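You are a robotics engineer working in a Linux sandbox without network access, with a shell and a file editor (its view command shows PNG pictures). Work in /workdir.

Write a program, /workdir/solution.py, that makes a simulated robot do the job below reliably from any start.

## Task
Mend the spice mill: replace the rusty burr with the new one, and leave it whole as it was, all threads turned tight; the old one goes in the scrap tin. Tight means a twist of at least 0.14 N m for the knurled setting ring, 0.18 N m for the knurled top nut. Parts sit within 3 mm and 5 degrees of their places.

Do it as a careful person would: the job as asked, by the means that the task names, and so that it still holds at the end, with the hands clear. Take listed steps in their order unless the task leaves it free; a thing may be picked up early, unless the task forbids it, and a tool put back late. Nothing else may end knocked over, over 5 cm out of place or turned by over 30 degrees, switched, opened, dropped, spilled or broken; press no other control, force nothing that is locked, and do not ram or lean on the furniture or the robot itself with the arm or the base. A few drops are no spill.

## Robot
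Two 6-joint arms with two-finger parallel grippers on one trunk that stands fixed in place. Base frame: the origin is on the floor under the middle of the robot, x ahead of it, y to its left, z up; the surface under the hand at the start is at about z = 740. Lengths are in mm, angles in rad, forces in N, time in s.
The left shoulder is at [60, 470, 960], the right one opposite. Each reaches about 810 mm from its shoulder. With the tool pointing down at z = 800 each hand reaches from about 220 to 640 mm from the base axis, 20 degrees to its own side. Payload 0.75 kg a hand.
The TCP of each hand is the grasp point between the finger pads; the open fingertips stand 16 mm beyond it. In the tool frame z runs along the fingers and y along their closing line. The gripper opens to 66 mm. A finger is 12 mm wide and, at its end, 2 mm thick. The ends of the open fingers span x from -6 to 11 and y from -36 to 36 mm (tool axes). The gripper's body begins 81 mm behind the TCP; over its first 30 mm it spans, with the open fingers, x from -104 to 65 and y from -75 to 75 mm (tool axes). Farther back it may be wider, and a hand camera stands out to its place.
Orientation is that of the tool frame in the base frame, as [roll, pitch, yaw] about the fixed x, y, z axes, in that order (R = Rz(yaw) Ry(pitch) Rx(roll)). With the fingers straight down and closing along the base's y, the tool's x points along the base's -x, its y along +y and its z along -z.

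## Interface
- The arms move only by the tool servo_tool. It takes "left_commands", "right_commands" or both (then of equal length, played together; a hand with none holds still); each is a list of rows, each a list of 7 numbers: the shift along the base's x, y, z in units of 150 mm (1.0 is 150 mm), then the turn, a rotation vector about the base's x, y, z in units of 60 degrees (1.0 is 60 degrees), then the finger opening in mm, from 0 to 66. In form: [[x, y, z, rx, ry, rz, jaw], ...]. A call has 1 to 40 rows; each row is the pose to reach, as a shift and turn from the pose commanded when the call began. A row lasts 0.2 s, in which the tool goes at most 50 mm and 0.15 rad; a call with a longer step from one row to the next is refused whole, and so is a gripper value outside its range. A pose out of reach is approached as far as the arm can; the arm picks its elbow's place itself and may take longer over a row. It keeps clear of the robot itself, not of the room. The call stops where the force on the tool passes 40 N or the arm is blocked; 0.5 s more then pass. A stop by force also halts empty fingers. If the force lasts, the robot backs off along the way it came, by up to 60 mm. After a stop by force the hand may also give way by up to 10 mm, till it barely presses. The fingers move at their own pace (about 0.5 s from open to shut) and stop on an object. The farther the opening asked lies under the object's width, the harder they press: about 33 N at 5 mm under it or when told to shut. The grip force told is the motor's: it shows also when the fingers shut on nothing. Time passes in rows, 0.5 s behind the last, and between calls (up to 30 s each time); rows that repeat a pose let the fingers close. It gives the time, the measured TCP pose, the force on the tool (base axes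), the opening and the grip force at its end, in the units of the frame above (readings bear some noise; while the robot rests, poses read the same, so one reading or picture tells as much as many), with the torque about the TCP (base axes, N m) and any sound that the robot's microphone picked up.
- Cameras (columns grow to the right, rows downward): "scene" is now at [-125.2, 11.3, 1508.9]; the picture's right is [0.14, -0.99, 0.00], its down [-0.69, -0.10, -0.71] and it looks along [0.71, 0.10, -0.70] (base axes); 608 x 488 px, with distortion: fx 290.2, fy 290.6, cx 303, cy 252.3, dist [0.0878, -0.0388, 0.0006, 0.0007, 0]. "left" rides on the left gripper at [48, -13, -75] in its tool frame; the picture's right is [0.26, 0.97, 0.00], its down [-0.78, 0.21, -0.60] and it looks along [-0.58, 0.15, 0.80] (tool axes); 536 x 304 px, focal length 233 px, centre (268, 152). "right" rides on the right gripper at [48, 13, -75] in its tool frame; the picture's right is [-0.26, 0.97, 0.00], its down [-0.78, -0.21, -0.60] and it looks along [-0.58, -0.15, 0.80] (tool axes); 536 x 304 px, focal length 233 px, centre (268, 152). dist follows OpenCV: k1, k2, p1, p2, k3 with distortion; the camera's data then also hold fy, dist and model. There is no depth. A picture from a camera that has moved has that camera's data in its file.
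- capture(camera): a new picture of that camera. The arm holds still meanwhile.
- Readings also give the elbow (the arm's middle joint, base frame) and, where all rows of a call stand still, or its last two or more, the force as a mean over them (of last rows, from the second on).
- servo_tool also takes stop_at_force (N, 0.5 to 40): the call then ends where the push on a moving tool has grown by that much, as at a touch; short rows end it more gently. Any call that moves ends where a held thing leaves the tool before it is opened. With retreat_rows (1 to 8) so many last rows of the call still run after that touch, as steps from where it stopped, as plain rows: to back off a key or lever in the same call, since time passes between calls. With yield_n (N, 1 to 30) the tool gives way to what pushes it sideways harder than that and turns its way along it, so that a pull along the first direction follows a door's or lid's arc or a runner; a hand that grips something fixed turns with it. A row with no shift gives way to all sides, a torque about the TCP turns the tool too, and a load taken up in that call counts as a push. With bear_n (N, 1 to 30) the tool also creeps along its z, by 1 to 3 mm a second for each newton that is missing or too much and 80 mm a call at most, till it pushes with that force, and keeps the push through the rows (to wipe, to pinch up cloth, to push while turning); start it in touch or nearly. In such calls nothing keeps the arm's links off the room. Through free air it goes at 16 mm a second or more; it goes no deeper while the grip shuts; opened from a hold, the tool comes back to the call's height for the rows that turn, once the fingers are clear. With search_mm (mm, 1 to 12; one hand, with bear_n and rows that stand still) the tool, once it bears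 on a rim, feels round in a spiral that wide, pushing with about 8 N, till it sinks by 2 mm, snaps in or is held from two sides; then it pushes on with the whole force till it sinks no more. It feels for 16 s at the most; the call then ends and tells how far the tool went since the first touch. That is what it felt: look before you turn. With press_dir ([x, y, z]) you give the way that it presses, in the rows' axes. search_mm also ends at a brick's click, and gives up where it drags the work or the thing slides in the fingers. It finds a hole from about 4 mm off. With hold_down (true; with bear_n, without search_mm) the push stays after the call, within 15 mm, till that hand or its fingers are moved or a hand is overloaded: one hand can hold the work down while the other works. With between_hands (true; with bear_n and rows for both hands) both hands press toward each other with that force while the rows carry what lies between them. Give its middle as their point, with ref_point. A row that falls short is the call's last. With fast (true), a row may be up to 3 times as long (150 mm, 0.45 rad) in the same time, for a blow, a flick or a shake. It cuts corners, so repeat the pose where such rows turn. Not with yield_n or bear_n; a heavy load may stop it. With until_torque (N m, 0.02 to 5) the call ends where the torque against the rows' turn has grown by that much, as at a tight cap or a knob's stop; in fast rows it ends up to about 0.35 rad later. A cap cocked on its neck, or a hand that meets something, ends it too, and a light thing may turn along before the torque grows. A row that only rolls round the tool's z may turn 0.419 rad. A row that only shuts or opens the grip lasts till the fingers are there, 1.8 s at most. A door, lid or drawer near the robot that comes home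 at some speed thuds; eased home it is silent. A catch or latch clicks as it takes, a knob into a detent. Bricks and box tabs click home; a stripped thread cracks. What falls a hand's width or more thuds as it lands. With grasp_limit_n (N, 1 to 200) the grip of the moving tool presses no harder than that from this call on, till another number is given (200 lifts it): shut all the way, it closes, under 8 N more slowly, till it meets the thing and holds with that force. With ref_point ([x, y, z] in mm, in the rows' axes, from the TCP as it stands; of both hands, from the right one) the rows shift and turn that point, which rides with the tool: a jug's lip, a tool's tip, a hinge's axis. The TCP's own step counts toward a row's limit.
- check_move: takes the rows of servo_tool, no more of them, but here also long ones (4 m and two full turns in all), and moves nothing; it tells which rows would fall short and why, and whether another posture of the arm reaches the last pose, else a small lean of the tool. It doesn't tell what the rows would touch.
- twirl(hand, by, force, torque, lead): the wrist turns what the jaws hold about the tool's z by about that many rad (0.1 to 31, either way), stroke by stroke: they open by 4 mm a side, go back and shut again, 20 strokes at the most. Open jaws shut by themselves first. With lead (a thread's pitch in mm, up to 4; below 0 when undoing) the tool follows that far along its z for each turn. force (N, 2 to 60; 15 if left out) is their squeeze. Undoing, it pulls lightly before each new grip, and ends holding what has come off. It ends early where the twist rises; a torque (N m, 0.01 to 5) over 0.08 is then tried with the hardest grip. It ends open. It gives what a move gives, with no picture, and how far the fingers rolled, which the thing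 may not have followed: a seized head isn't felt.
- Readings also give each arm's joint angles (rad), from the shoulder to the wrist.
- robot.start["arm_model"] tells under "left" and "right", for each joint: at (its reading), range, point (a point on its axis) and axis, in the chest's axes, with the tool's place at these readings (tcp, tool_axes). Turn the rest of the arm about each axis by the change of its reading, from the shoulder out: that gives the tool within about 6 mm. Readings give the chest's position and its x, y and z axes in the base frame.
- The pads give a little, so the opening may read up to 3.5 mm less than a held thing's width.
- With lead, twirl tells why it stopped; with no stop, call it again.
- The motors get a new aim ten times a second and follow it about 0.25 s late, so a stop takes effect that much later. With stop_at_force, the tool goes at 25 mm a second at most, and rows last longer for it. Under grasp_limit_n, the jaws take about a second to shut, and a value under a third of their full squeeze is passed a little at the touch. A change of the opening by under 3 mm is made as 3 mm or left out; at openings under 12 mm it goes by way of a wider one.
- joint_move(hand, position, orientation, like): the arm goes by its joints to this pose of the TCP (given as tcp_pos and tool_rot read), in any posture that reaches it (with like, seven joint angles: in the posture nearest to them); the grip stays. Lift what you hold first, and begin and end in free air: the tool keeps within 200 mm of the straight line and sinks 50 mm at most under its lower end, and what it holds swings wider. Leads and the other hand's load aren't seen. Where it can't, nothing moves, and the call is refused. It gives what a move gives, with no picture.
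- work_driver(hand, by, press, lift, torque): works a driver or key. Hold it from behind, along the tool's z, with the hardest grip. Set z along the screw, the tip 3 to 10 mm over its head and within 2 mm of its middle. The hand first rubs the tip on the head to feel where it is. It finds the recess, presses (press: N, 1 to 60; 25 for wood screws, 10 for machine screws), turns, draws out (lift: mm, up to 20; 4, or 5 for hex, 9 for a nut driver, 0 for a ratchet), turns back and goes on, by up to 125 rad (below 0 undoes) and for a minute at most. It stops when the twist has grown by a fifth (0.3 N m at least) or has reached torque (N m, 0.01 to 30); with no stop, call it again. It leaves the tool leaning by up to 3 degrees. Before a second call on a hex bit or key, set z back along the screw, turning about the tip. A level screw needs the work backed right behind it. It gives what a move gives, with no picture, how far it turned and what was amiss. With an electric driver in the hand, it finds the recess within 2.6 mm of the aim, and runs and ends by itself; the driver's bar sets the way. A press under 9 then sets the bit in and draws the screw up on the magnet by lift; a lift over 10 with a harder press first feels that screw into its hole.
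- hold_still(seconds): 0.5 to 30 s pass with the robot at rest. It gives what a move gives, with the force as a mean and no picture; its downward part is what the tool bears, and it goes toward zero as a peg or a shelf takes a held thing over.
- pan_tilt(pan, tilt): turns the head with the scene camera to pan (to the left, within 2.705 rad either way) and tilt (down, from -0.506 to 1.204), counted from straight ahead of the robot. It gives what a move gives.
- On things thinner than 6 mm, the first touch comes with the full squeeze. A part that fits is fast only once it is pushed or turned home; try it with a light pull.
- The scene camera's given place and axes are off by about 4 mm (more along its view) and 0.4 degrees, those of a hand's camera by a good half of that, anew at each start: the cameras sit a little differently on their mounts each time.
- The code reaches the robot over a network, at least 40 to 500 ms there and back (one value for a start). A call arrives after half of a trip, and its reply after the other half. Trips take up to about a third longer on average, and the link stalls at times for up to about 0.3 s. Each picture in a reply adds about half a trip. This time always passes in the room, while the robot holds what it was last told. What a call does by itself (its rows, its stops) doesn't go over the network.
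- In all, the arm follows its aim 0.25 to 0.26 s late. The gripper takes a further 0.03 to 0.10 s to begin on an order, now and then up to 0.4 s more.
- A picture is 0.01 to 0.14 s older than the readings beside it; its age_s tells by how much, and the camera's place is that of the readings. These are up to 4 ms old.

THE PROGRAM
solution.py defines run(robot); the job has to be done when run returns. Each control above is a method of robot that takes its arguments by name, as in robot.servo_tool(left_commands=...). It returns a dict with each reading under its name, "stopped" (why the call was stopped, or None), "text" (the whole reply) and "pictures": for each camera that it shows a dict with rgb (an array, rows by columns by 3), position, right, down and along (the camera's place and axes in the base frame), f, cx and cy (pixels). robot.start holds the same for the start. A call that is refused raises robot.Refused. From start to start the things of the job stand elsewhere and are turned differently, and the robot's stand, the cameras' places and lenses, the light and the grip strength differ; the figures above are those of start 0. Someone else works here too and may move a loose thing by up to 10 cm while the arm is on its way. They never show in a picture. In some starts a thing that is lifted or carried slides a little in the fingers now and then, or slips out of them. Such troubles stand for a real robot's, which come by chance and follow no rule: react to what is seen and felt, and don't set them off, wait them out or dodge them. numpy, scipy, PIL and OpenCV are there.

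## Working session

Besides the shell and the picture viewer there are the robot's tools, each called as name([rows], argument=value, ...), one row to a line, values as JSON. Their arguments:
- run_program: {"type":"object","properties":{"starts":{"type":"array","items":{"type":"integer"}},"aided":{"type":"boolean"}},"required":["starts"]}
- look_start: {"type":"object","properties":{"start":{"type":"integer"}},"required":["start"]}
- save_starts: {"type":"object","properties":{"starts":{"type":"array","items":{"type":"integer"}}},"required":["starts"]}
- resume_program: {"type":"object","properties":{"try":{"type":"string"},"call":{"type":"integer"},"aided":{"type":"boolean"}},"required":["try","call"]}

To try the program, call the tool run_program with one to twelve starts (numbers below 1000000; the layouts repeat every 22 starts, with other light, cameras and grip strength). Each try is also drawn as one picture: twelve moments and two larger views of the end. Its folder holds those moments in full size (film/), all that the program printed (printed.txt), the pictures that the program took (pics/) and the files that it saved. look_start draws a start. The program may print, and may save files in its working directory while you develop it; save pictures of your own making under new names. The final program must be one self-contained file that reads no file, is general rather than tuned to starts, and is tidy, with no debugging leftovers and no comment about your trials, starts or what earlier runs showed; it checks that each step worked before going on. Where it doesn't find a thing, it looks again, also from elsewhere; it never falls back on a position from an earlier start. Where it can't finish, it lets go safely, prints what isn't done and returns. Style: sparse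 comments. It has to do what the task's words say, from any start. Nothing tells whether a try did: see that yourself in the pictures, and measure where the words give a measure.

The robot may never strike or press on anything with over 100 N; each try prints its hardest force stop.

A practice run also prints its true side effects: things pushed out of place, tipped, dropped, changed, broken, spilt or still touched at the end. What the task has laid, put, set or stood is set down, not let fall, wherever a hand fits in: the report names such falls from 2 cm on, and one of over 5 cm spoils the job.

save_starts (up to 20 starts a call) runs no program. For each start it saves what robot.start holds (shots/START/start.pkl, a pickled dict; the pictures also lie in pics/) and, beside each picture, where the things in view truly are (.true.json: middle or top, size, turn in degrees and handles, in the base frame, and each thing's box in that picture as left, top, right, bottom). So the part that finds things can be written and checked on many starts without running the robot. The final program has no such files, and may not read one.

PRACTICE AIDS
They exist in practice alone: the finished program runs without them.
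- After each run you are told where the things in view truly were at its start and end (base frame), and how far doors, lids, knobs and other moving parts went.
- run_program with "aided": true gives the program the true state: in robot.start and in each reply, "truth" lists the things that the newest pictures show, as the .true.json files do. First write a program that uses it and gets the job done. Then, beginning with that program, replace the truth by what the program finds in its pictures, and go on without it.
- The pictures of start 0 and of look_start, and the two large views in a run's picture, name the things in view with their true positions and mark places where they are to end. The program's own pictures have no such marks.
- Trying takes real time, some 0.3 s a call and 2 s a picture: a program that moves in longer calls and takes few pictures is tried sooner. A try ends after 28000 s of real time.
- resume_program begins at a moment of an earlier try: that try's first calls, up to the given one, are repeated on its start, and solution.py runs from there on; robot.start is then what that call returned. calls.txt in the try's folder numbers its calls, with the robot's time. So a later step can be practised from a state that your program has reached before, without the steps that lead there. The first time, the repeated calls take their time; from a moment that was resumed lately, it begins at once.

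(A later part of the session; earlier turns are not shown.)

```bash
cd /workdir/src; cat bench.py
```

```text
from arm import *

FAR_LEAN = 0.4
PLINTH = 245  # the robot's own stand reaches about this far forward

# Views as lean, roll and the TCP's distance above the thing.
CLOSE_VIEWS = (0.1, -1.1, 55), (0.1, 1.1, 55)
ROUND_VIEWS = ((0.3, 0, 170), (0.25, 0, 70), (0.1, -1.4, 60), (0.1, -2.8, 60), (0.65, -1.0, 90), (0.65, 0.9, 90),
               (0.1, 2.4, 60), (0.1, 1.1, 55))

# Changes of lean and roll for another look, as where glare hides a thing.
SIDESTEPS = (0.2, 0.7), (0.35, -0.6), (0, 1.5)


def pick_best(findings, sure, least, thing):
    """The first finding whose score is sure, or else the best."""
    found = [(least,)]
    for finding in findings:
        found.append(finding)
        if finding[0] > sure:
            break
    best = max(found, key=lambda finding: finding[0])
    if len(best) == 1:
        raise Unseen(f'the {thing.name} is not to be seen')
    return best


class Bench:
    """What is where, and the looks that tell."""

    def __init__(self, robot):
        self.link = Link(robot)
        self.left, self.right = Arm(self.link, 'left'), Arm(self.link, 'right')
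        self.places, self.lettering = {}, None
        self.mounted = {part: upright(0, 0, part.seat) for part in (OLD_BURR, *ON_TOP)}

    # What is known

    @property
    def clamped(self):
        return NUT in self.mounted and self.mounted[NUT][2, 3] < NUT.seat + 0.1

    def looks(self, part):
        return DROOPING_CRANK if part is CRANK and not self.clamped else part.fitted or part.shape

    def model(self, thing, without=None):
        model = [(thing.shape, thing.at)]
        if thing is MILL:
            model += [(self.looks(part), T) for part, T in self.mounted.items() if part is not without]
        if thing is TRAY and not self.as_it_lies(NEW_BURR):
            model.append((NEW_BURR.shape, upright(0, 0, FLOOR)))
        return model

    def as_it_lies(self, part):
        return next((thing for thing in part.family if thing in self.places), None)

    def lies_in(self, T, box, margin=0):
        return box in self.places and np.all(abs(apply(inv(self.places[box]), T[:3, 3])[:2]) < box.inside - margin)

    def resting(self, thing, T):
        """The thing's pose under T, on the table or in the tray or the tin."""
        boxed = thing.width and (self.lies_in(T, TRAY) or self.lies_in(T, TIN))
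        return upright(T[0, 3], T[1, 3], TABLE + FLOOR * bool(boxed), yaw_of(T))

    def note(self, thing, T):
        self.places.pop(self.as_it_lies(thing), None)
        self.places[thing] = self.resting(thing, T)

    def around(self, thing=None):
        """The other things that stand on the table."""
        away = [thing, *self.mounted, *(arm.held for arm in self.link.arms)]
        return [other for other in self.places if not any(member in away for member in other.family)]

    def others(self, pic, thing, arm=None):
        """The rest of what is known to be near the camera's view, in its frame."""
        view = inv(pic.camera)
        others = [entry for other in self.around(thing) for entry in placed(self.model(other), view @ self.places[other])]
        if arm and arm.held not in (None, thing):
            others += placed(self.model(arm.held), inv(arm.lens) @ arm.grip)
        return others

    def cloud(self, thing):
        return corners_of(placed(self.model(thing), self.places[thing]))

    def has_room(self, tools, thing=None, margin=12):
        """Whether the hand keeps off the table and the things in each of the tool's poses; the fingers may meet this one."""
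        clouds = {other: self.cloud(other) for other in self.around()}
        points = np.vstack(list(clouds.values()))
        needs = np.vstack([np.tile((other is not thing, margin, margin), (len(X), 1)) for other, X in clouds.items()])
        corners = [corner for box in HAND[1:] for corner in product(*box.T)]
        for tool in tools:
            X = apply(inv(tool), points)[:, None]
            gaps = norm(np.maximum(np.maximum(HAND[:, 0] - X, X - HAND[:, 1]), 0), axis=2)
            x, y, z = apply(tool, corners).T
            if np.any(gaps < needs) or np.any(z < TABLE + np.select([abs(y) > SPAN + 90, x < PLINTH], [200, 70], 11)):
                return False
        return True

    # Getting about

    def rest(self, *arms):
        for arm in arms:
            goal = arm.stance(arm.points[0] * (1, 1, 0) + (280, 70, TABLE + 310))
            if norm(gap(arm.tool, arm.forward(goal))[:3]) > 30:
                arm.travel(goal)

    def nearest(self, place):
        return min(self.link.arms, key=lambda arm: arm.distance(place[:3, 3]) + 80 * (arm is self.right))

    def approach(self, arm, goal, thing, jaw):
        """Goes to a stance at the thing: just over its top if the way is short and free, else high up."""
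        self.rest(self.left if arm is self.right else self.right)
        way = [arm.forward(q) for q in np.linspace(arm.q, goal, 12)]
        low = apart(way[0], way[-1]) < 130 and thing not in (MILL, *self.mounted) and self.has_room(way, thing)
        arm.travel(goal, TABLE + thing.height + 25 if low else TRANSIT, jaw)

    def view(self, arm, thing, place, lean, roll, distance):
        for far in distance + np.arange(0, 200, 20):
            goal = arm.stance(place[:3, 3] + (0, 0, thing.height), lean, roll, (12 - 0.48 * far, 0, far))
            if self.has_room([arm.forward(goal)], thing, 20):
                break
        self.approach(arm, goal, thing, None if arm.held else OPEN)
        return arm.look()

    # Finding things

    def hide_known(self, pic, thing):
        for other in self.around(thing):
            if other.height and not (thing.width and other in (TRAY, TIN)):
                pic.hide(apply(inv(pic.camera), self.cloud(other)))
        return pic

    def head_pictures(self):
        self.rest(self.left, self.right)
        for pan, tilt in (0.05, 0.85), (-0.25, 0.8), (0.35, 0.8):
            self.link.call('pan_tilt', pan=pan, tilt=tilt)
            yield self.link.capture('scene')

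    def candidates(self, thing):
        """Places where the head's camera may show the thing, with scores; it should have bare wood round it."""
        model, spread = self.model(thing), np.diag([8, 8, 0.1, 0.001, 0.001, 0.3]) ** 2
        for pic in self.head_pictures():
            points, room = bare_table(pic)
            self.hide_known(pic, thing)
            for _ in range(3):
                if fit := best_fit(pic, model, upright(540, 60, TABLE), spread, 400, thing.period / 2,
                                   self.others(pic, thing), (3, 2, 2)):
                    T = pic.camera @ fit.pose
                    ring = abs(norm(points - T[:3, 3], axis=1) - thing.radius - 15) < 10
                    yield fit.score * min(1, np.sum(room[ring] > 0) / (0.55 * ring.sum() + 1)), T
                    pic.hide(corners_of(placed(model, fit.pose)))

    def scene_search(self, thing):
        _, T = pick_best(self.candidates(thing), 0.65, 0.4, thing)
        if thing is MILL and self.lettering is not None:  # the bare body looks alike from all sides
            T = upright(*T[:3, 3], yaw_of(self.places[MILL]))
        self.note(thing, T)

    def hints(self, thing):
        """Places where a lost part may be: where it was, and where the head's or a hand's camera shows its like."""
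        last, patch = self.places[thing], thing.patch
        near, boxes = moved(last, dz=thing.family[0].height / 2)[:3, 3], {TRAY, TIN} & set(self.places)
        yield from (self.places[box] for box in boxes if self.lies_in(last, box))
        yield from patches(self.hide_known(next(self.head_pictures()), thing), *patch, near)
        yield last
        yield from (self.places[box] for box in boxes if apart(last, self.places[box]) < 250)
        for place in last, moved(self.places[MILL], 110):
            for roll in 0, 0.9, -0.9:
                pic = self.view(self.nearest(place), thing, place, 0.2, roll, 240)
                yield from patches(self.hide_known(pic, thing), *patch, near)

    def recognise(self, part, place):
        """Looks closely at the place; gives the likeness of the part there, the way it lies and its pose."""
        arm, place = self.nearest(place), self.resting(part, place)
        pics = [self.view(arm, part, place, 0.1, roll, 85) for roll in (-1.1, 1.1)]
        sights = [(self.hide_known(pic, part), self.others(pic, part)) for pic in pics]
        found = []
        for member in part.family:
            for yaw in np.arange(0, member.period + 0.01, 3.5 / part.radius):
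                start = place @ upright(0, 0, 0, yaw) @ pose((-member.middle, 0, 0))
                surplus, alike, T = joint_scan(sights, self.model(member), start)
                if member.grain:
                    top = np.mean([grain(pic, apply(T, (0, 0, part.height))) for pic in pics], 0)
                    surplus -= 20 * norm(np.log(top / member.grain))
                found.append((surplus, alike, T, member))
        return max(found, key=lambda entry: entry[0])[1:]

    def sightings(self, thing):
        visited = []
        for place in self.hints(thing):
            within_reach = place[0, 3] > 220 and self.nearest(place).distance(place[:3, 3]) < 740
            if within_reach and all(apart(place, other) > 20 for other in visited):
                visited.append(place)
                yield self.recognise(thing.family[0], place)

    def search(self, thing):
        """Finds a thing that is not where it was."""
        if not thing.width:
            return self.scene_search(thing)
        _, T, member = pick_best(self.sightings(thing), 0.42, 0.41 if thing.pitch else 0.34, thing)
        self.note(member, T)

    # Measuring

    def sight(self, survey, thing, pic):
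        T, spread = survey.expect(pic.q)
        radius, swing = 3 * np.sqrt(np.diag(spread)[[0, 5]]) + (2, 0)
        fit = best_fit(pic, self.model(thing), pic.camera @ T, 4 * spread, radius, min(swing, thing.period / 2),
                       self.others(pic, thing, survey.arm))
        least = 0.25 if survey.sights and thing.width else 0.4  # from close by, a part lies in the hand's shadow
        return bool(fit and fit.likeness > least and survey.add(pic.q, fit))

    def glance(self, arm, thing, pic, drift=3.0, swing=0.03):
        """Corrects the thing's place from one picture; tells whether it was seen."""
        survey = Survey(arm, self.places[thing], drift, swing)
        seen = self.sight(survey, thing, pic)
        self.note(thing, survey.place)
        return seen

    def locate(self, arm, thing, views, drift=6.0, swing=0.03):
        """Measures the thing's place from the views, searching for it if need be, and returns the pictures."""
        known = arm.errors, arm.doubt
        for sidestep in SIDESTEPS:
            survey, pics, missed = Survey(arm, self.places[thing], drift, swing), [], 0
            for lean, roll, distance in views:
                for view in (lean, roll), (lean + sidestep[0], roll - sidestep[1] * np.copysign(1, roll)):
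                    pic = self.view(arm, thing, survey.place, *view, distance)
                    if self.sight(survey, thing, pic):
                        pics.append(pic)
                        break
                else:
                    missed += 1
                    if missed > len(pics) / 2:
                        break
            else:
                self.note(thing, survey.place)
                for pic in pics:
                    pic.camera = arm.camera(pic.q, arm.errors)
                return pics
            arm.errors, arm.doubt, drift, swing = *known, 10, 0.3
            if sidestep != SIDESTEPS[-1]:
                self.search(thing)
            if thing not in self.places:
                break
        raise Trouble(f'the {thing.name} could not be measured')

    def on_spindle(self, pic, part, T):
        """The part's model, its pose T on the mill and the rest of the mill, in the camera's frame."""
        mill = inv(pic.camera) @ self.places[MILL]
        return [(part.fitted or part.shape, HERE)], mill @ T, placed(self.model(MILL, without=part), mill)

    def best_turn(self, part, pics, height, swing):
        """The part's pose on the spindle at this height, turned as the pictures show it."""
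        poses = [upright(0, 0, height, yaw) for yaw in np.arange(-swing, swing + 0.01, 0.02)]
        return max(poses, key=lambda T: sum(evidence(pic, *self.on_spindle(pic, part, T)) for pic in pics))

    def measure(self, part, pics, T, spread):
        """How like the part the pictures are near its pose T on the spindle, and at which height."""
        fits = [(0, T[2, 3])] * len(pics)
        for i, pic in enumerate(pics):
            model, start, others = self.on_spindle(pic, part, T)
            if fit := refine(pic, model, start, np.diag(spread) ** 2, others):
                fits[i] = fit.likeness, (T @ inv(start) @ fit.pose)[2, 3]
        return np.mean(fits, 0)

    def read_lettering(self):
        """Sees how the body is turned, by comparing the lettering round its waist with the first sight of it."""
        arm, mill = self.left, self.places[MILL]
        front = apply(mill, (0, -110, 140))
        arm.travel(arm.stance(front, 0.1, wrap(yaw_of(mill) + np.pi / 2 - arm.bearing(front))), jaw=OPEN)
        pic = arm.look()
        (body, *parts), T = self.model(MILL), inv(pic.camera) @ mill
        fit = refine(pic, [body], T, np.diag([3, 3, 2, 0.01, 0.01, 1e-4]) ** 2, placed(parts, T))
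        if not fit:
            raise Trouble('the front of the mill is not to be seen')
        step, slack = 0.005, 140
        turn, z = np.meshgrid(np.arange(-1.6, 1.6, step), np.arange(35, 58))
        strip = pic.sample(pic.project(apply(fit.pose, np.dstack([37 * np.sin(turn), -37 * np.cos(turn), z]))))[..., 0]
        strip = strip - cv2.blur(strip, (61, 1))
        if self.lettering is None:
            self.lettering = strip[3:-3, slack:-slack]
        _, match, _, (column, _) = cv2.minMaxLoc(cv2.matchTemplate(strip, self.lettering, cv2.TM_CCOEFF_NORMED))
        if match > 0.5:
            turn = upright(0, 0, 0, (column - slack) * step)
            self.places[MILL] = mill @ turn
            self.mounted = {part: inv(turn) @ T for part, T in self.mounted.items()}

    def inspect(self):
        """Measures where the mill is, and how its body, its hopper and its crank are turned."""
        pics = self.locate(self.left, MILL, CLOSE_VIEWS, drift=3)
        for part, swing in (HOPPER, 1.56), (CRANK, 0.48):
            if part in self.mounted and (part is HOPPER or self.clamped):
                self.mounted[part] = self.best_turn(part, pics, part.seat, swing)
        self.read_lettering()
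        return pics

    def check_grip(self, arm, pic):
        """Sees how the held part sits in the fingers; tells whether that is nearly as it was gripped."""
        part, before, axes = arm.held, arm.grip, block_diag(arm.grip[:3, :3], arm.grip[:3, :3])
        sway = 0.1 if part is CRANK else 0.02
        spread = axes.T @ np.diag([1, 0.3, 0.7, 0.01, sway, 0.1 * bool(part.period) + 0.001]) ** 2 @ axes
        shape = part.fitted if part.fitted and apart(arm.tool, self.places[MILL]) < 40 else part.shape
        starts = [moved(before, dx, 0, dz) for dx, dz in ((0, 0), (-3, 0), (3, 0), (0, 4), (0, 8))]
        starts += [turned(before, before[:3, :3] @ (0, -droop, 0), (0, 0, 10)) for droop in (0.25, 0.5) if part is CRANK]
        best = 0.3, before
        for start in starts:
            fit = refine(pic, [(shape, HERE)], inv(arm.lens) @ start, spread, self.others(pic, part, arm), (4, 3, 2))
            if fit:
                score = fit.likeness - 0.03 * norm(gap(before, arm.lens @ fit.pose) * (1, 1, 1, 5, 5, 0))
                best = max(best, (score, arm.lens @ fit.pose), key=lambda entry: entry[0])
        arm.grip = best[1]
        return norm(gap(before, arm.grip)[:3]) < 7 and norm(gap(before, arm.grip)[3:5]) < 0.2

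    def free_spots(self, part, arms, yaw=0.0, room_wanted=65):
        """Places on the bare table that the arms reach, near the mill first; yaw counts from the first arm's bearing."""
        middles, room = bare_table(self.link.capture('scene'))
        yaws = yaw + arms[0].bearing(middles.T)
        feet = middles - part.middle * np.c_[np.cos(yaws), np.sin(yaws), 0 * yaws]
        for other in self.around(part):
            room = np.minimum(room, norm(middles - apply(self.places[other], (other.middle, 0, 0)), axis=1) - other.radius)
        to_mill = norm(feet - self.places[MILL][:3, 3], axis=1)
        cost = to_mill + 3 * np.maximum(part.radius + room_wanted - room, 0) + 10 * np.maximum(part.berth - to_mill, 0)
        for arm in arms:
            farthest = 545 + 290 * (FAR_LEAN if arm is self.right else part.lean)
            cost += 10 * abs(arm.distance(feet) - np.clip(arm.distance(feet), 320, farthest))
        cost += 60 * np.maximum(part.radius + 25 - room, 0)
        cost[(room < part.radius + 12) | (middles[:, 0] < 275 + part.radius)] = np.inf
        spots = []
        while cost.min() < 1500 and len(spots) < 20:
            best = cost.argmin()
            spots.append(upright(*feet[best], yaws[best]))
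            cost[norm(feet - feet[best], axis=1) < 30] = np.inf
        return spots
```

```bash
cd /workdir/src; cat arm.py; cat geometry.py
```

```text
from things import *

DOWN = np.diag([-1.0, 1, -1])
OPEN, SLACK, FINGERTIP, TRANSIT = 66, 19, 16, TABLE + 202
ROW_UNITS = np.r_[[150] * 3, [np.pi / 3] * 3]
JOINTS, STRAIGHT = [0, 1, 3, 4, 5, 6], 0.27  # the joints in use; the elbow's angle when it is all but straight
FINGER = np.array([(10.5, 0, 15.5), (10.5, 2, 15.5), (-2, 0, 16), (25, 60, -42), (23, 18, -33), (-30, 1, -80),
                   (-30, 60, -80), (22, 1, -60)])

# Boxes round the fingers, their links and the hand's body, as lower and upper corners in the tool's frame.
HAND = np.array([[(-6, -30, -33), (14, 30, 16)], [(-30, -85, -81), (25, 85, -33)], [(-104, -75, -260), (65, 75, -81)]])

# How far each joint trails its aim: by weight, by sliding friction, and before it breaks loose.
SAG = np.array([0, -0.0225, -0.012, 0.003, 0.0045, 0])
DRAG = np.array([0.0035, 0.0135, 0.008, 0.001, 0.0015, 0.005])
STICK = np.array([0.009, 0.020, 0.014, 0.006, 0.007, 0.012])
TRIMS = [3], [4], [3, 4], [3, 4, 5], [0, 3, 4], [1, 3, 4], [2, 3, 4], [0, 1, 3, 4, 5], [0, 2, 3, 4, 5], list(range(6))

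# Unknown errors of the readings: the arm's base, its joints' zeros, the camera's mount, the flex under load.
ERROR_SPREAD = np.r_[[4] * 3, [0.008] * 3, [0.04] * 6, [3] * 3, [0.005] * 3, [0.015] * 2]
ERROR_DRIFT = np.r_[[0.5] * 3, [0.001] * 3, [0.001] * 6, [0.03] * 3, [0.0001] * 3, [0.001] * 2]


class Link:
    """Passes calls to the robot and keeps the arms' readings up to date."""

    def __init__(self, robot):
        self.robot, self.last, self.arms = robot, robot.start, []

    def call(self, name, **arguments):
        try:
            reply = getattr(self.robot, name)(**arguments)
        except self.robot.Refused as refusal:
            raise Trouble(f'the robot refused a call ({refusal})') from refusal
        if 'left_tcp_pos' in reply:
            self.last = reply
            for arm in self.arms:
                arm.update()
        return reply

    def capture(self, camera):
        return Picture(self.call('capture', camera=camera)['pictures'][camera])


class Arm:
    """One arm: its chain, the errors of its readings, and moves that allow for its soft joints."""

    def __init__(self, link, side):
        self.link, self.side = link, side
        model, chest = link.robot.start['arm_model'][side], np.array(link.last['chest position'])
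        self.home, self.limits, self.axes = (np.array(model[key])[JOINTS] for key in ('at', 'range', 'axis'))
        self.points, self.end = np.array(model['point'])[JOINTS] + chest, framed(model['tcp'] + chest, model['tool_axes'])
        self.signs = np.r_[[1] * 5, -np.sign(self.axes[5] @ self.end[:3, 2])]  # a positive roll undoes a thread
        self.home, self.axes = self.home * self.signs, unit(self.axes) * self.signs[:, None]
        self.jaw, self.held, self.grip, self.width, self.lean, self.spin = OPEN, None, None, 0.0, 0.0, 0.0
        self.forget()
        self.update()
        self.aim = self.aim_for(self.q)
        self.mount = inv(self.read) @ Picture(link.robot.start['pictures'][side]).camera
        link.arms.append(self)

    def forget(self):
        self.errors, self.doubt = 0 * ERROR_SPREAD, np.diag(ERROR_SPREAD ** 2)

    def reading(self, name):
        return np.array(self.link.last[f'{self.side}_{name}'])

    def update(self):
        roll, pitch, yaw = self.reading('tool_rot')
        self.read = pose(self.reading('tcp_pos'), rot((0, 0, yaw)) @ rot((0, pitch, 0)) @ rot((roll, 0, 0)))
        self.q = self.solve(self.read, self.reading('joint angles')[JOINTS] * self.signs, stay=3e3)

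    def chain(self, q):
        """The nominal tool pose, and each joint's axis and a point on it."""
        T, axes, points = np.eye(4), [], []
        for axis, point, angle in zip(self.axes, self.points, q - self.home):
            axes.append(T[:3, :3] @ axis)
            points.append(apply(T, point))
            R = rot(axis * angle)
            T = T @ pose(point - R @ point, R)
        return T @ self.end, np.array(axes), np.array(points)

    def nominal(self, q):
        return self.chain(q)[0]

    def solve(self, goal, q, stay=0.01):
        scale, start = np.array([1, 1, 1, 200, 200, 200]), q
        for _ in range(30):
            T, axes, points = self.chain(q)
            J = np.c_[np.cross(axes, T[:3, 3] - points), axes] * scale
            stiffness, pull = J @ J.T + (stay + 30) * np.eye(6), J @ (gap(T, goal) * scale) + stay * (start - q)
            if q[2] <= STRAIGHT and np.linalg.solve(stiffness, pull)[2] < 0:
                stiffness[2, 2] = 1e12
            step = np.linalg.solve(stiffness, pull)
            q = q + step * 0.3 / max(abs(step).max(), 0.3)
            q[2] = max(q[2], STRAIGHT)
            if abs(step).max() < 1e-5:
                break
        return q

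    def levers(self, q):
        """Level distances of the wrist from the shoulder and the elbow, in half metres."""
        T, _, points = self.chain(q)
        return norm((apply(T, (0, 0, -200)) - points[1:3])[:, :2], axis=1) / 500

    def offsets(self, q, errors):
        return errors[6:12] + np.r_[0, errors[18:] * (self.levers(q) - (1, 0.5)), 0, 0, 0]

    def forward(self, q, errors=None):
        errors = self.errors if errors is None else errors
        return twist(errors[:6]) @ self.nominal(q + self.offsets(q, errors))

    def inverse(self, goal, q):
        for _ in range(2):
            offsets = self.offsets(q, self.errors)
            q = self.solve(inv(twist(self.errors[:6])) @ goal, q + offsets) - offsets
        return q

    @property
    def tool(self):
        return self.forward(self.q)

    @property
    def lens(self):
        return self.mount @ twist(self.errors[12:18])

    def camera(self, q, errors):
        return self.forward(q, errors) @ self.mount @ twist(errors[12:18])

    def learn_height(self, tip, z):
        """Takes in that the tool's point tip is now at this height."""
        J = jacobian(lambda errors: apply(self.forward(self.q, errors), tip), self.errors)[2]
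        gain = self.doubt @ J / (J @ self.doubt @ J + 0.3 ** 2)
        self.errors = self.errors + gain * (z - apply(self.tool, tip)[2])
        self.doubt = self.doubt - np.outer(gain, J @ self.doubt)

    def bearing(self, point):
        return np.arctan2(point[1] - self.points[0, 1], point[0] - self.points[0, 0])

    def distance(self, points):
        return norm((points - self.points[0])[..., :2], axis=-1)

    def roll_of(self, T):
        R = T[:3, :3] @ DOWN
        return wrap(np.arctan2(R[1, 0] - R[0, 1], R[0, 0] + R[1, 1]) - self.bearing(T[:3, 3]))

    def reach(self, goal):
        """Joint angles for the tool's pose, or None. A nearly straight wrist would make its other two joints swing."""
        q = self.inverse(goal, np.array([self.bearing(goal[:3, 3]) * self.axes[0, 2], 0.4, 1.3, 0, 1.4, self.roll_of(goal)]))
        spare = np.minimum(q - self.limits[:, 0], self.limits[:, 1] - q).min()
        if norm(gap(self.forward(q), goal)[:3]) < 0.5 and spare > 0.04 and q[2] > STRAIGHT + 0.18 and q[4] > 0.35:
            return q

    def stance(self, point, lean=0.0, roll=0.0, tip=(0, 0, 0), level=False):
        """Joint angles that put the tool's point tip there, leaning outward as nearly as asked as the arm allows.

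        If level, the tool leans about its closing line, so that both fingers stay at one height.
        """
        heading, roll = self.bearing(point) + level * roll, np.clip(roll, -2.9, 2.9) * (not level)
        for change in sorted(np.arange(20, -12, -1) * 0.05, key=abs):
            R = rot((0, 0, heading)) @ rot((0, -lean - change, 0)) @ rot((0, 0, roll)) @ DOWN
            q = self.reach(pose(point - R @ tip, R))
            if q is not None:
                return q
        raise Trouble(f'the {self.side} arm does not reach {np.round(point)}')

    def lean_of(self, q):
        return np.arccos(np.clip(-self.forward(q)[2, 2], -1, 1))

    def raised(self, q, dz):
        return self.inverse(moved(self.forward(q), dz=dz), q)

    def look(self):
        pic = self.link.capture(self.side)
        pic.q = self.solve(pic.camera @ inv(self.mount), self.q, stay=3e3)
        pic.camera = self.camera(pic.q, self.errors)
        finger = FINGER + (0, self.reading('opening') / 2 + 0.8 * bool(self.held), 0)
        for side in (1, -1):
            pic.hide(apply(inv(self.lens), finger * (1, side, 1)))
        return pic

    def load(self, q):
        return np.array([1, 0.15 + 0.85 * self.levers(q)[0], 1, 1, 1, 1])

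    def aim_for(self, q, way=0):
        return q + (SAG + way * DRAG) * self.load(q)

    def anchor(self):
        """A joint move on the spot, after which the commanded pose is known exactly."""
        self.aim = self.aim_for(self.q)
        T = self.nominal(self.aim)
        angles = np.array([np.arctan2(T[2, 1], T[2, 2]), -np.arcsin(T[2, 0]), yaw_of(T)])
        self.link.call('joint_move', hand=self.side, position=T[:3, 3].tolist(), orientation=angles.tolist(),
                       like=self.reading('joint angles').tolist())

    def rows_between(self, last, aim):
        way, bend = gap(self.nominal(last), self.nominal(aim)), abs(aim - last)[:5].max()
        if norm(way[:3]) < 48 and norm(way[3:]) < (0.145 if bend else 0.39) and bend < 0.2:
            return [aim]
        return self.rows_between(last, (last + aim) / 2) + self.rows_between((last + aim) / 2, aim)

    def send(self, aims, jaw=None, **options):
        """Sends joint aims as rows and then sets the fingers; tells whether none of the options' stops came."""
        steps = [(row, self.jaw) for pair in zip([self.aim] + aims, aims) for row in self.rows_between(*pair)]
        if jaw not in (None, self.jaw):
            steps.append((aims[-1], jaw))
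        while steps:
            now, steps, origin = steps[:40], steps[40:], self.nominal(self.aim)
            rows = [(gap(origin, self.nominal(aim)) / ROW_UNITS).tolist() + [float(width)] for aim, width in now]
            reply = self.link.call('servo_tool', **{f'{self.side}_commands': rows}, **options)
            (self.aim, self.jaw), stop = now[-1], reply['stopped']
            if stop or 'bear_n' in options or 'out of reach' in reply['text']:
                self.anchor()
            if self.has_dropped():
                raise Trouble(f'the {self.held.name} left the fingers')
            if stop and not options:
                raise Trouble(f'the {self.side} arm was stopped ({stop})')
            if stop:
                return False
        return True

    def has_dropped(self):
        return self.held and self.reading('opening') < self.width - 7

    def relax(self, jaw=None):
        """Takes the strain off the joints, then sets the fingers."""
        self.send([self.aim_for(self.q)], jaw)

    def hold(self, thing, place, lean):
        self.held, self.grip, self.width, self.lean = thing, inv(self.tool) @ place, self.reading('opening'), lean
        self.grip[1, 3], self.spin = 0, self.roll_of(self.tool)

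    def let_go(self):
        self.held = None
        self.relax(min(OPEN, self.reading('opening') + SLACK))

    def roll(self, angle, step=0.38, **options):
        self.spin = angle
        angles = np.linspace(self.aim[5], angle, int(abs(angle - self.aim[5]) / step) + 2)[1:]
        return self.send([np.r_[self.aim[:5], angle] for angle in angles], **options)

    def go(self, goal, speed=160, jaw=None):
        """Moves in a straight line, each joint aimed beyond by its sag and its friction."""
        ends = np.array([self.q, goal])
        start, end = (self.forward(np.r_[q[:5], 0]) for q in ends)
        way, spin = gap(start, end), goal[5] - self.q[5]
        count = int(max(norm(way[:3]) / (speed * 0.2), (norm(way[3:]) + abs(spin)) / 0.13)) + 1
        path, aims, plain = [self.q], [], np.r_[self.q[:5], 0]
        for share in np.linspace(0, 1, count + 1)[1:]:
            plain = self.inverse(pose(start[:3, 3] + way[:3] * share, rot(way[3:] * share) @ start[:3, :3]), plain)
            path.append(plain + np.r_[[0] * 5, ends[0, 5] + spin * share])
            aims.append(self.aim_for(path[-1], np.clip((path[-1] - path[-2]) / 0.002, -1, 1)))
        self.send(aims + aims[-1:], jaw)

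    def meets(self, goal, speed=25):
        """Goes down to the goal; tells whether something holds the tool back."""
        self.go(goal, speed)
        lag, force = self.tool[2, 3] - self.forward(goal)[2, 3], self.reading('ft_force')[2]
        return force > 12 or (lag > 0.5 and lag + force > 9)

    def lower(self, goal, depth):
        """Goes to the goal and on down in small steps, till something bears the tool."""
        return any(self.meets(self.raised(goal, -dz)) for dz in np.arange(0, depth, 3.5))

    def press(self):
        self.lower(self.raised(self.q, -4), 8)

    def overhead(self, q, level):
        """The stance above q, as like it as can be, in which the fingers and their load stay above the level."""
        T = self.forward(q)
        rise = level + (self.held.grip if self.held else FINGERTIP) - T[2, 3]
        if rise < 4:
            return q
        T = moved(T, dz=rise)
        plain = self.stance(T[:3, 3], 0, self.roll_of(T))
        turn = gap(T, self.forward(plain))[3:]
        stances = (self.reach(turned(T, share * turn, T[:3, 3])) for share in np.arange(0, 1, 0.1))
        return next((above for above in stances if above is not None), plain)

    def rise(self, level=TRANSIT):
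        above = self.overhead(self.q, level)
        if above is not self.q:
            self.go(above)

    def travel(self, goal, level=TRANSIT, jaw=None):
        """Goes up to the level, across, and down to the goal."""
        self.rise(level)
        above = self.overhead(goal, level)
        if abs(above[5] - self.q[5]) > 1.5 and not self.held:
            self.roll(above[5])
        self.go(above, 200, jaw)
        if above is not goal:
            self.go(goal, 120)

    def settle(self, goal, tip=(0, 0, 0), across=1.0, along=1.5):
        """Brings the tool's point tip to its place, moving as few of the sticky big joints as will do."""
        target, scale = self.forward(goal) @ pose(tip), 1 / np.array([across, across, along, 0.015, 0.015, 0.025])

        def miss(q):
            return gap(self.forward(q) @ pose(tip), target) * scale

        extra = np.zeros(6)
        for patience in 1, 1, 1.2, 1.5, 2, 2.5:
            left = miss(self.q)
            if abs(left).max() < patience:
                break
            J = -jacobian(miss, self.q)
            for joints in TRIMS:
                step = np.zeros(6)
                step[joints] = np.linalg.lstsq(J[:, joints], left, rcond=None)[0]
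                if abs(left - J @ step).max() < 0.8:
                    break
            wanted, sense = goal if len(joints) == 6 else self.q + step, np.sign(step)
            aim = self.aim_for(wanted, sense) + extra
            kick = sense * np.maximum((STICK - DRAG) * self.load(self.q) - abs(step), 0)
            self.send([aim + kick, aim, aim])
            extra += abs(sense) * 0.35 * np.clip(wanted - self.q, -0.008, 0.008)


class Survey:
    """Sights of one thing at rest, from which its place and the errors of the arm's readings are fitted together."""

    def __init__(self, arm, place, drift, swing):
        self.arm, self.origin, self.sights, self.misfit = arm, place, [], 0
        self.x = self.prior = np.r_[arm.errors, np.zeros(6)]
        self.doubt = block_diag(arm.doubt + np.diag(ERROR_DRIFT ** 2), np.diag([drift, drift, 0.3, 0.001, 0.001, swing]) ** 2)
        self.root = np.linalg.cholesky(inv(self.doubt)).T

    @property
    def place(self):
        return self.origin @ twist(self.x[-6:])

    def seen(self, q, x):
        return inv(self.arm.camera(q, x[:-6])) @ self.origin @ twist(x[-6:])

    def expect(self, q):
        """The thing's pose in the camera's frame, and the covariance of its twist."""
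        T = self.seen(q, self.x)
        J = jacobian(lambda x: untwist(inv(T) @ self.seen(q, x)), self.x)
        return T, J @ self.doubt @ J.T + self.wobble(T)

    @staticmethod
    def wobble(T):
        shift = block_diag(T[:3, :3].T, T[:3, :3].T)
        shift[:3, 3:] = -T[:3, :3].T @ np.cross(np.eye(3), T[:3, 3])
        return shift @ np.diag(np.r_[[0.5] * 3, [0.0025] * 3] ** 2) @ shift.T + np.diag([0] * 5 + [0.02 ** 2])

    def add(self, q, fit):
        """Takes the sight in, unless it contradicts what is known."""
        weight = np.linalg.cholesky(inv(inv(fit.info + 1e-4 * np.eye(6)) + self.wobble(fit.pose))).T
        sights, x = self.sights + [(q, inv(fit.pose), weight)], self.x

        def misses(x):
            out = [weight @ untwist(back @ self.seen(q, x)) for q, back, weight in sights]
            return np.concatenate(out + [self.root @ (x - self.prior)])

        for _ in range(3):
            J = jacobian(misses, x)
            x = x - np.linalg.solve(J.T @ J, J.T @ misses(x))
        misfit = np.sum(misses(x) ** 2)
        if misfit > self.misfit + 100:
            return False
        self.sights, self.x, self.doubt, self.misfit = sights, x, inv(J.T @ J), misfit
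        self.arm.errors, self.arm.doubt = x[:-6], self.doubt[:-6, :-6]
        return True
"""Mends the spice mill: the left arm strips and rebuilds it, the right arm brings and removes the burrs."""
from collections import Counter
from contextlib import suppress
from dataclasses import dataclass, replace
from itertools import islice, product

import cv2
import numpy as np
from numpy.linalg import inv, norm
from scipy.linalg import block_diag

TABLE, HERE = 740, np.eye(4)


class Trouble(Exception):
    """A step did not work."""


class Unseen(Trouble):
    """A thing was not found."""


def rot(v):
    return cv2.Rodrigues(np.asarray(v, float))[0]


def rotvec(R):
    s = np.array([R[2, 1] - R[1, 2], R[0, 2] - R[2, 0], R[1, 0] - R[0, 1]]) / 2
    angle = np.arctan2(norm(s), (np.trace(R) - 1) / 2)
    if angle > 3:
        return cv2.Rodrigues(R)[0].ravel()
    return s * (angle / norm(s) if angle > 1e-9 else 1)


def pose(p=(0, 0, 0), R=None):
    T = np.eye(4)
    T[:3, 3] = p
    if R is not None:
        T[:3, :3] = R
    return T


def framed(position, axes):
    u, _, v = np.linalg.svd(np.transpose(axes))
    return pose(position, u @ v)


def upright(x, y, z, yaw=0.0):
    return pose((x, y, z), rot((0, 0, yaw)))


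def moved(T, dx=0.0, dy=0.0, dz=0.0):
    return pose(T[:3, 3] + (dx, dy, dz), T[:3, :3])


def turned(T, v, about):
    return pose(about) @ pose(R=rot(v)) @ pose(-np.asarray(about)) @ T


def twist(v):
    return pose(v[:3], rot(v[3:]))


def untwist(T):
    return np.r_[T[:3, 3], rotvec(T[:3, :3])]


def gap(T, goal):
    return np.r_[goal[:3, 3] - T[:3, 3], rotvec(goal[:3, :3] @ T[:3, :3].T)]


def apart(A, B):
    return norm(A[:2, 3] - B[:2, 3])


def apply(T, X):
    return np.asarray(X) @ T[:3, :3].T + T[:3, 3]


def unit(v):
    return v / np.maximum(norm(v, axis=-1, keepdims=True), 1e-9)


def wrap(angle, period=2 * np.pi):
    return (angle + period / 2) % period - period / 2


def yaw_of(T):
    return np.arctan2(T[1, 0], T[0, 0])


def tilt_of(T):
    return np.arccos(np.clip(T[2, 2], -1, 1))


def by_cost(entries):
    return sorted(entries, key=lambda entry: entry[0])


def jacobian(f, x, step=1e-4):
    base = f(x)
    return np.transpose([f(x + step * e) - base for e in np.eye(len(x))]) / step
```

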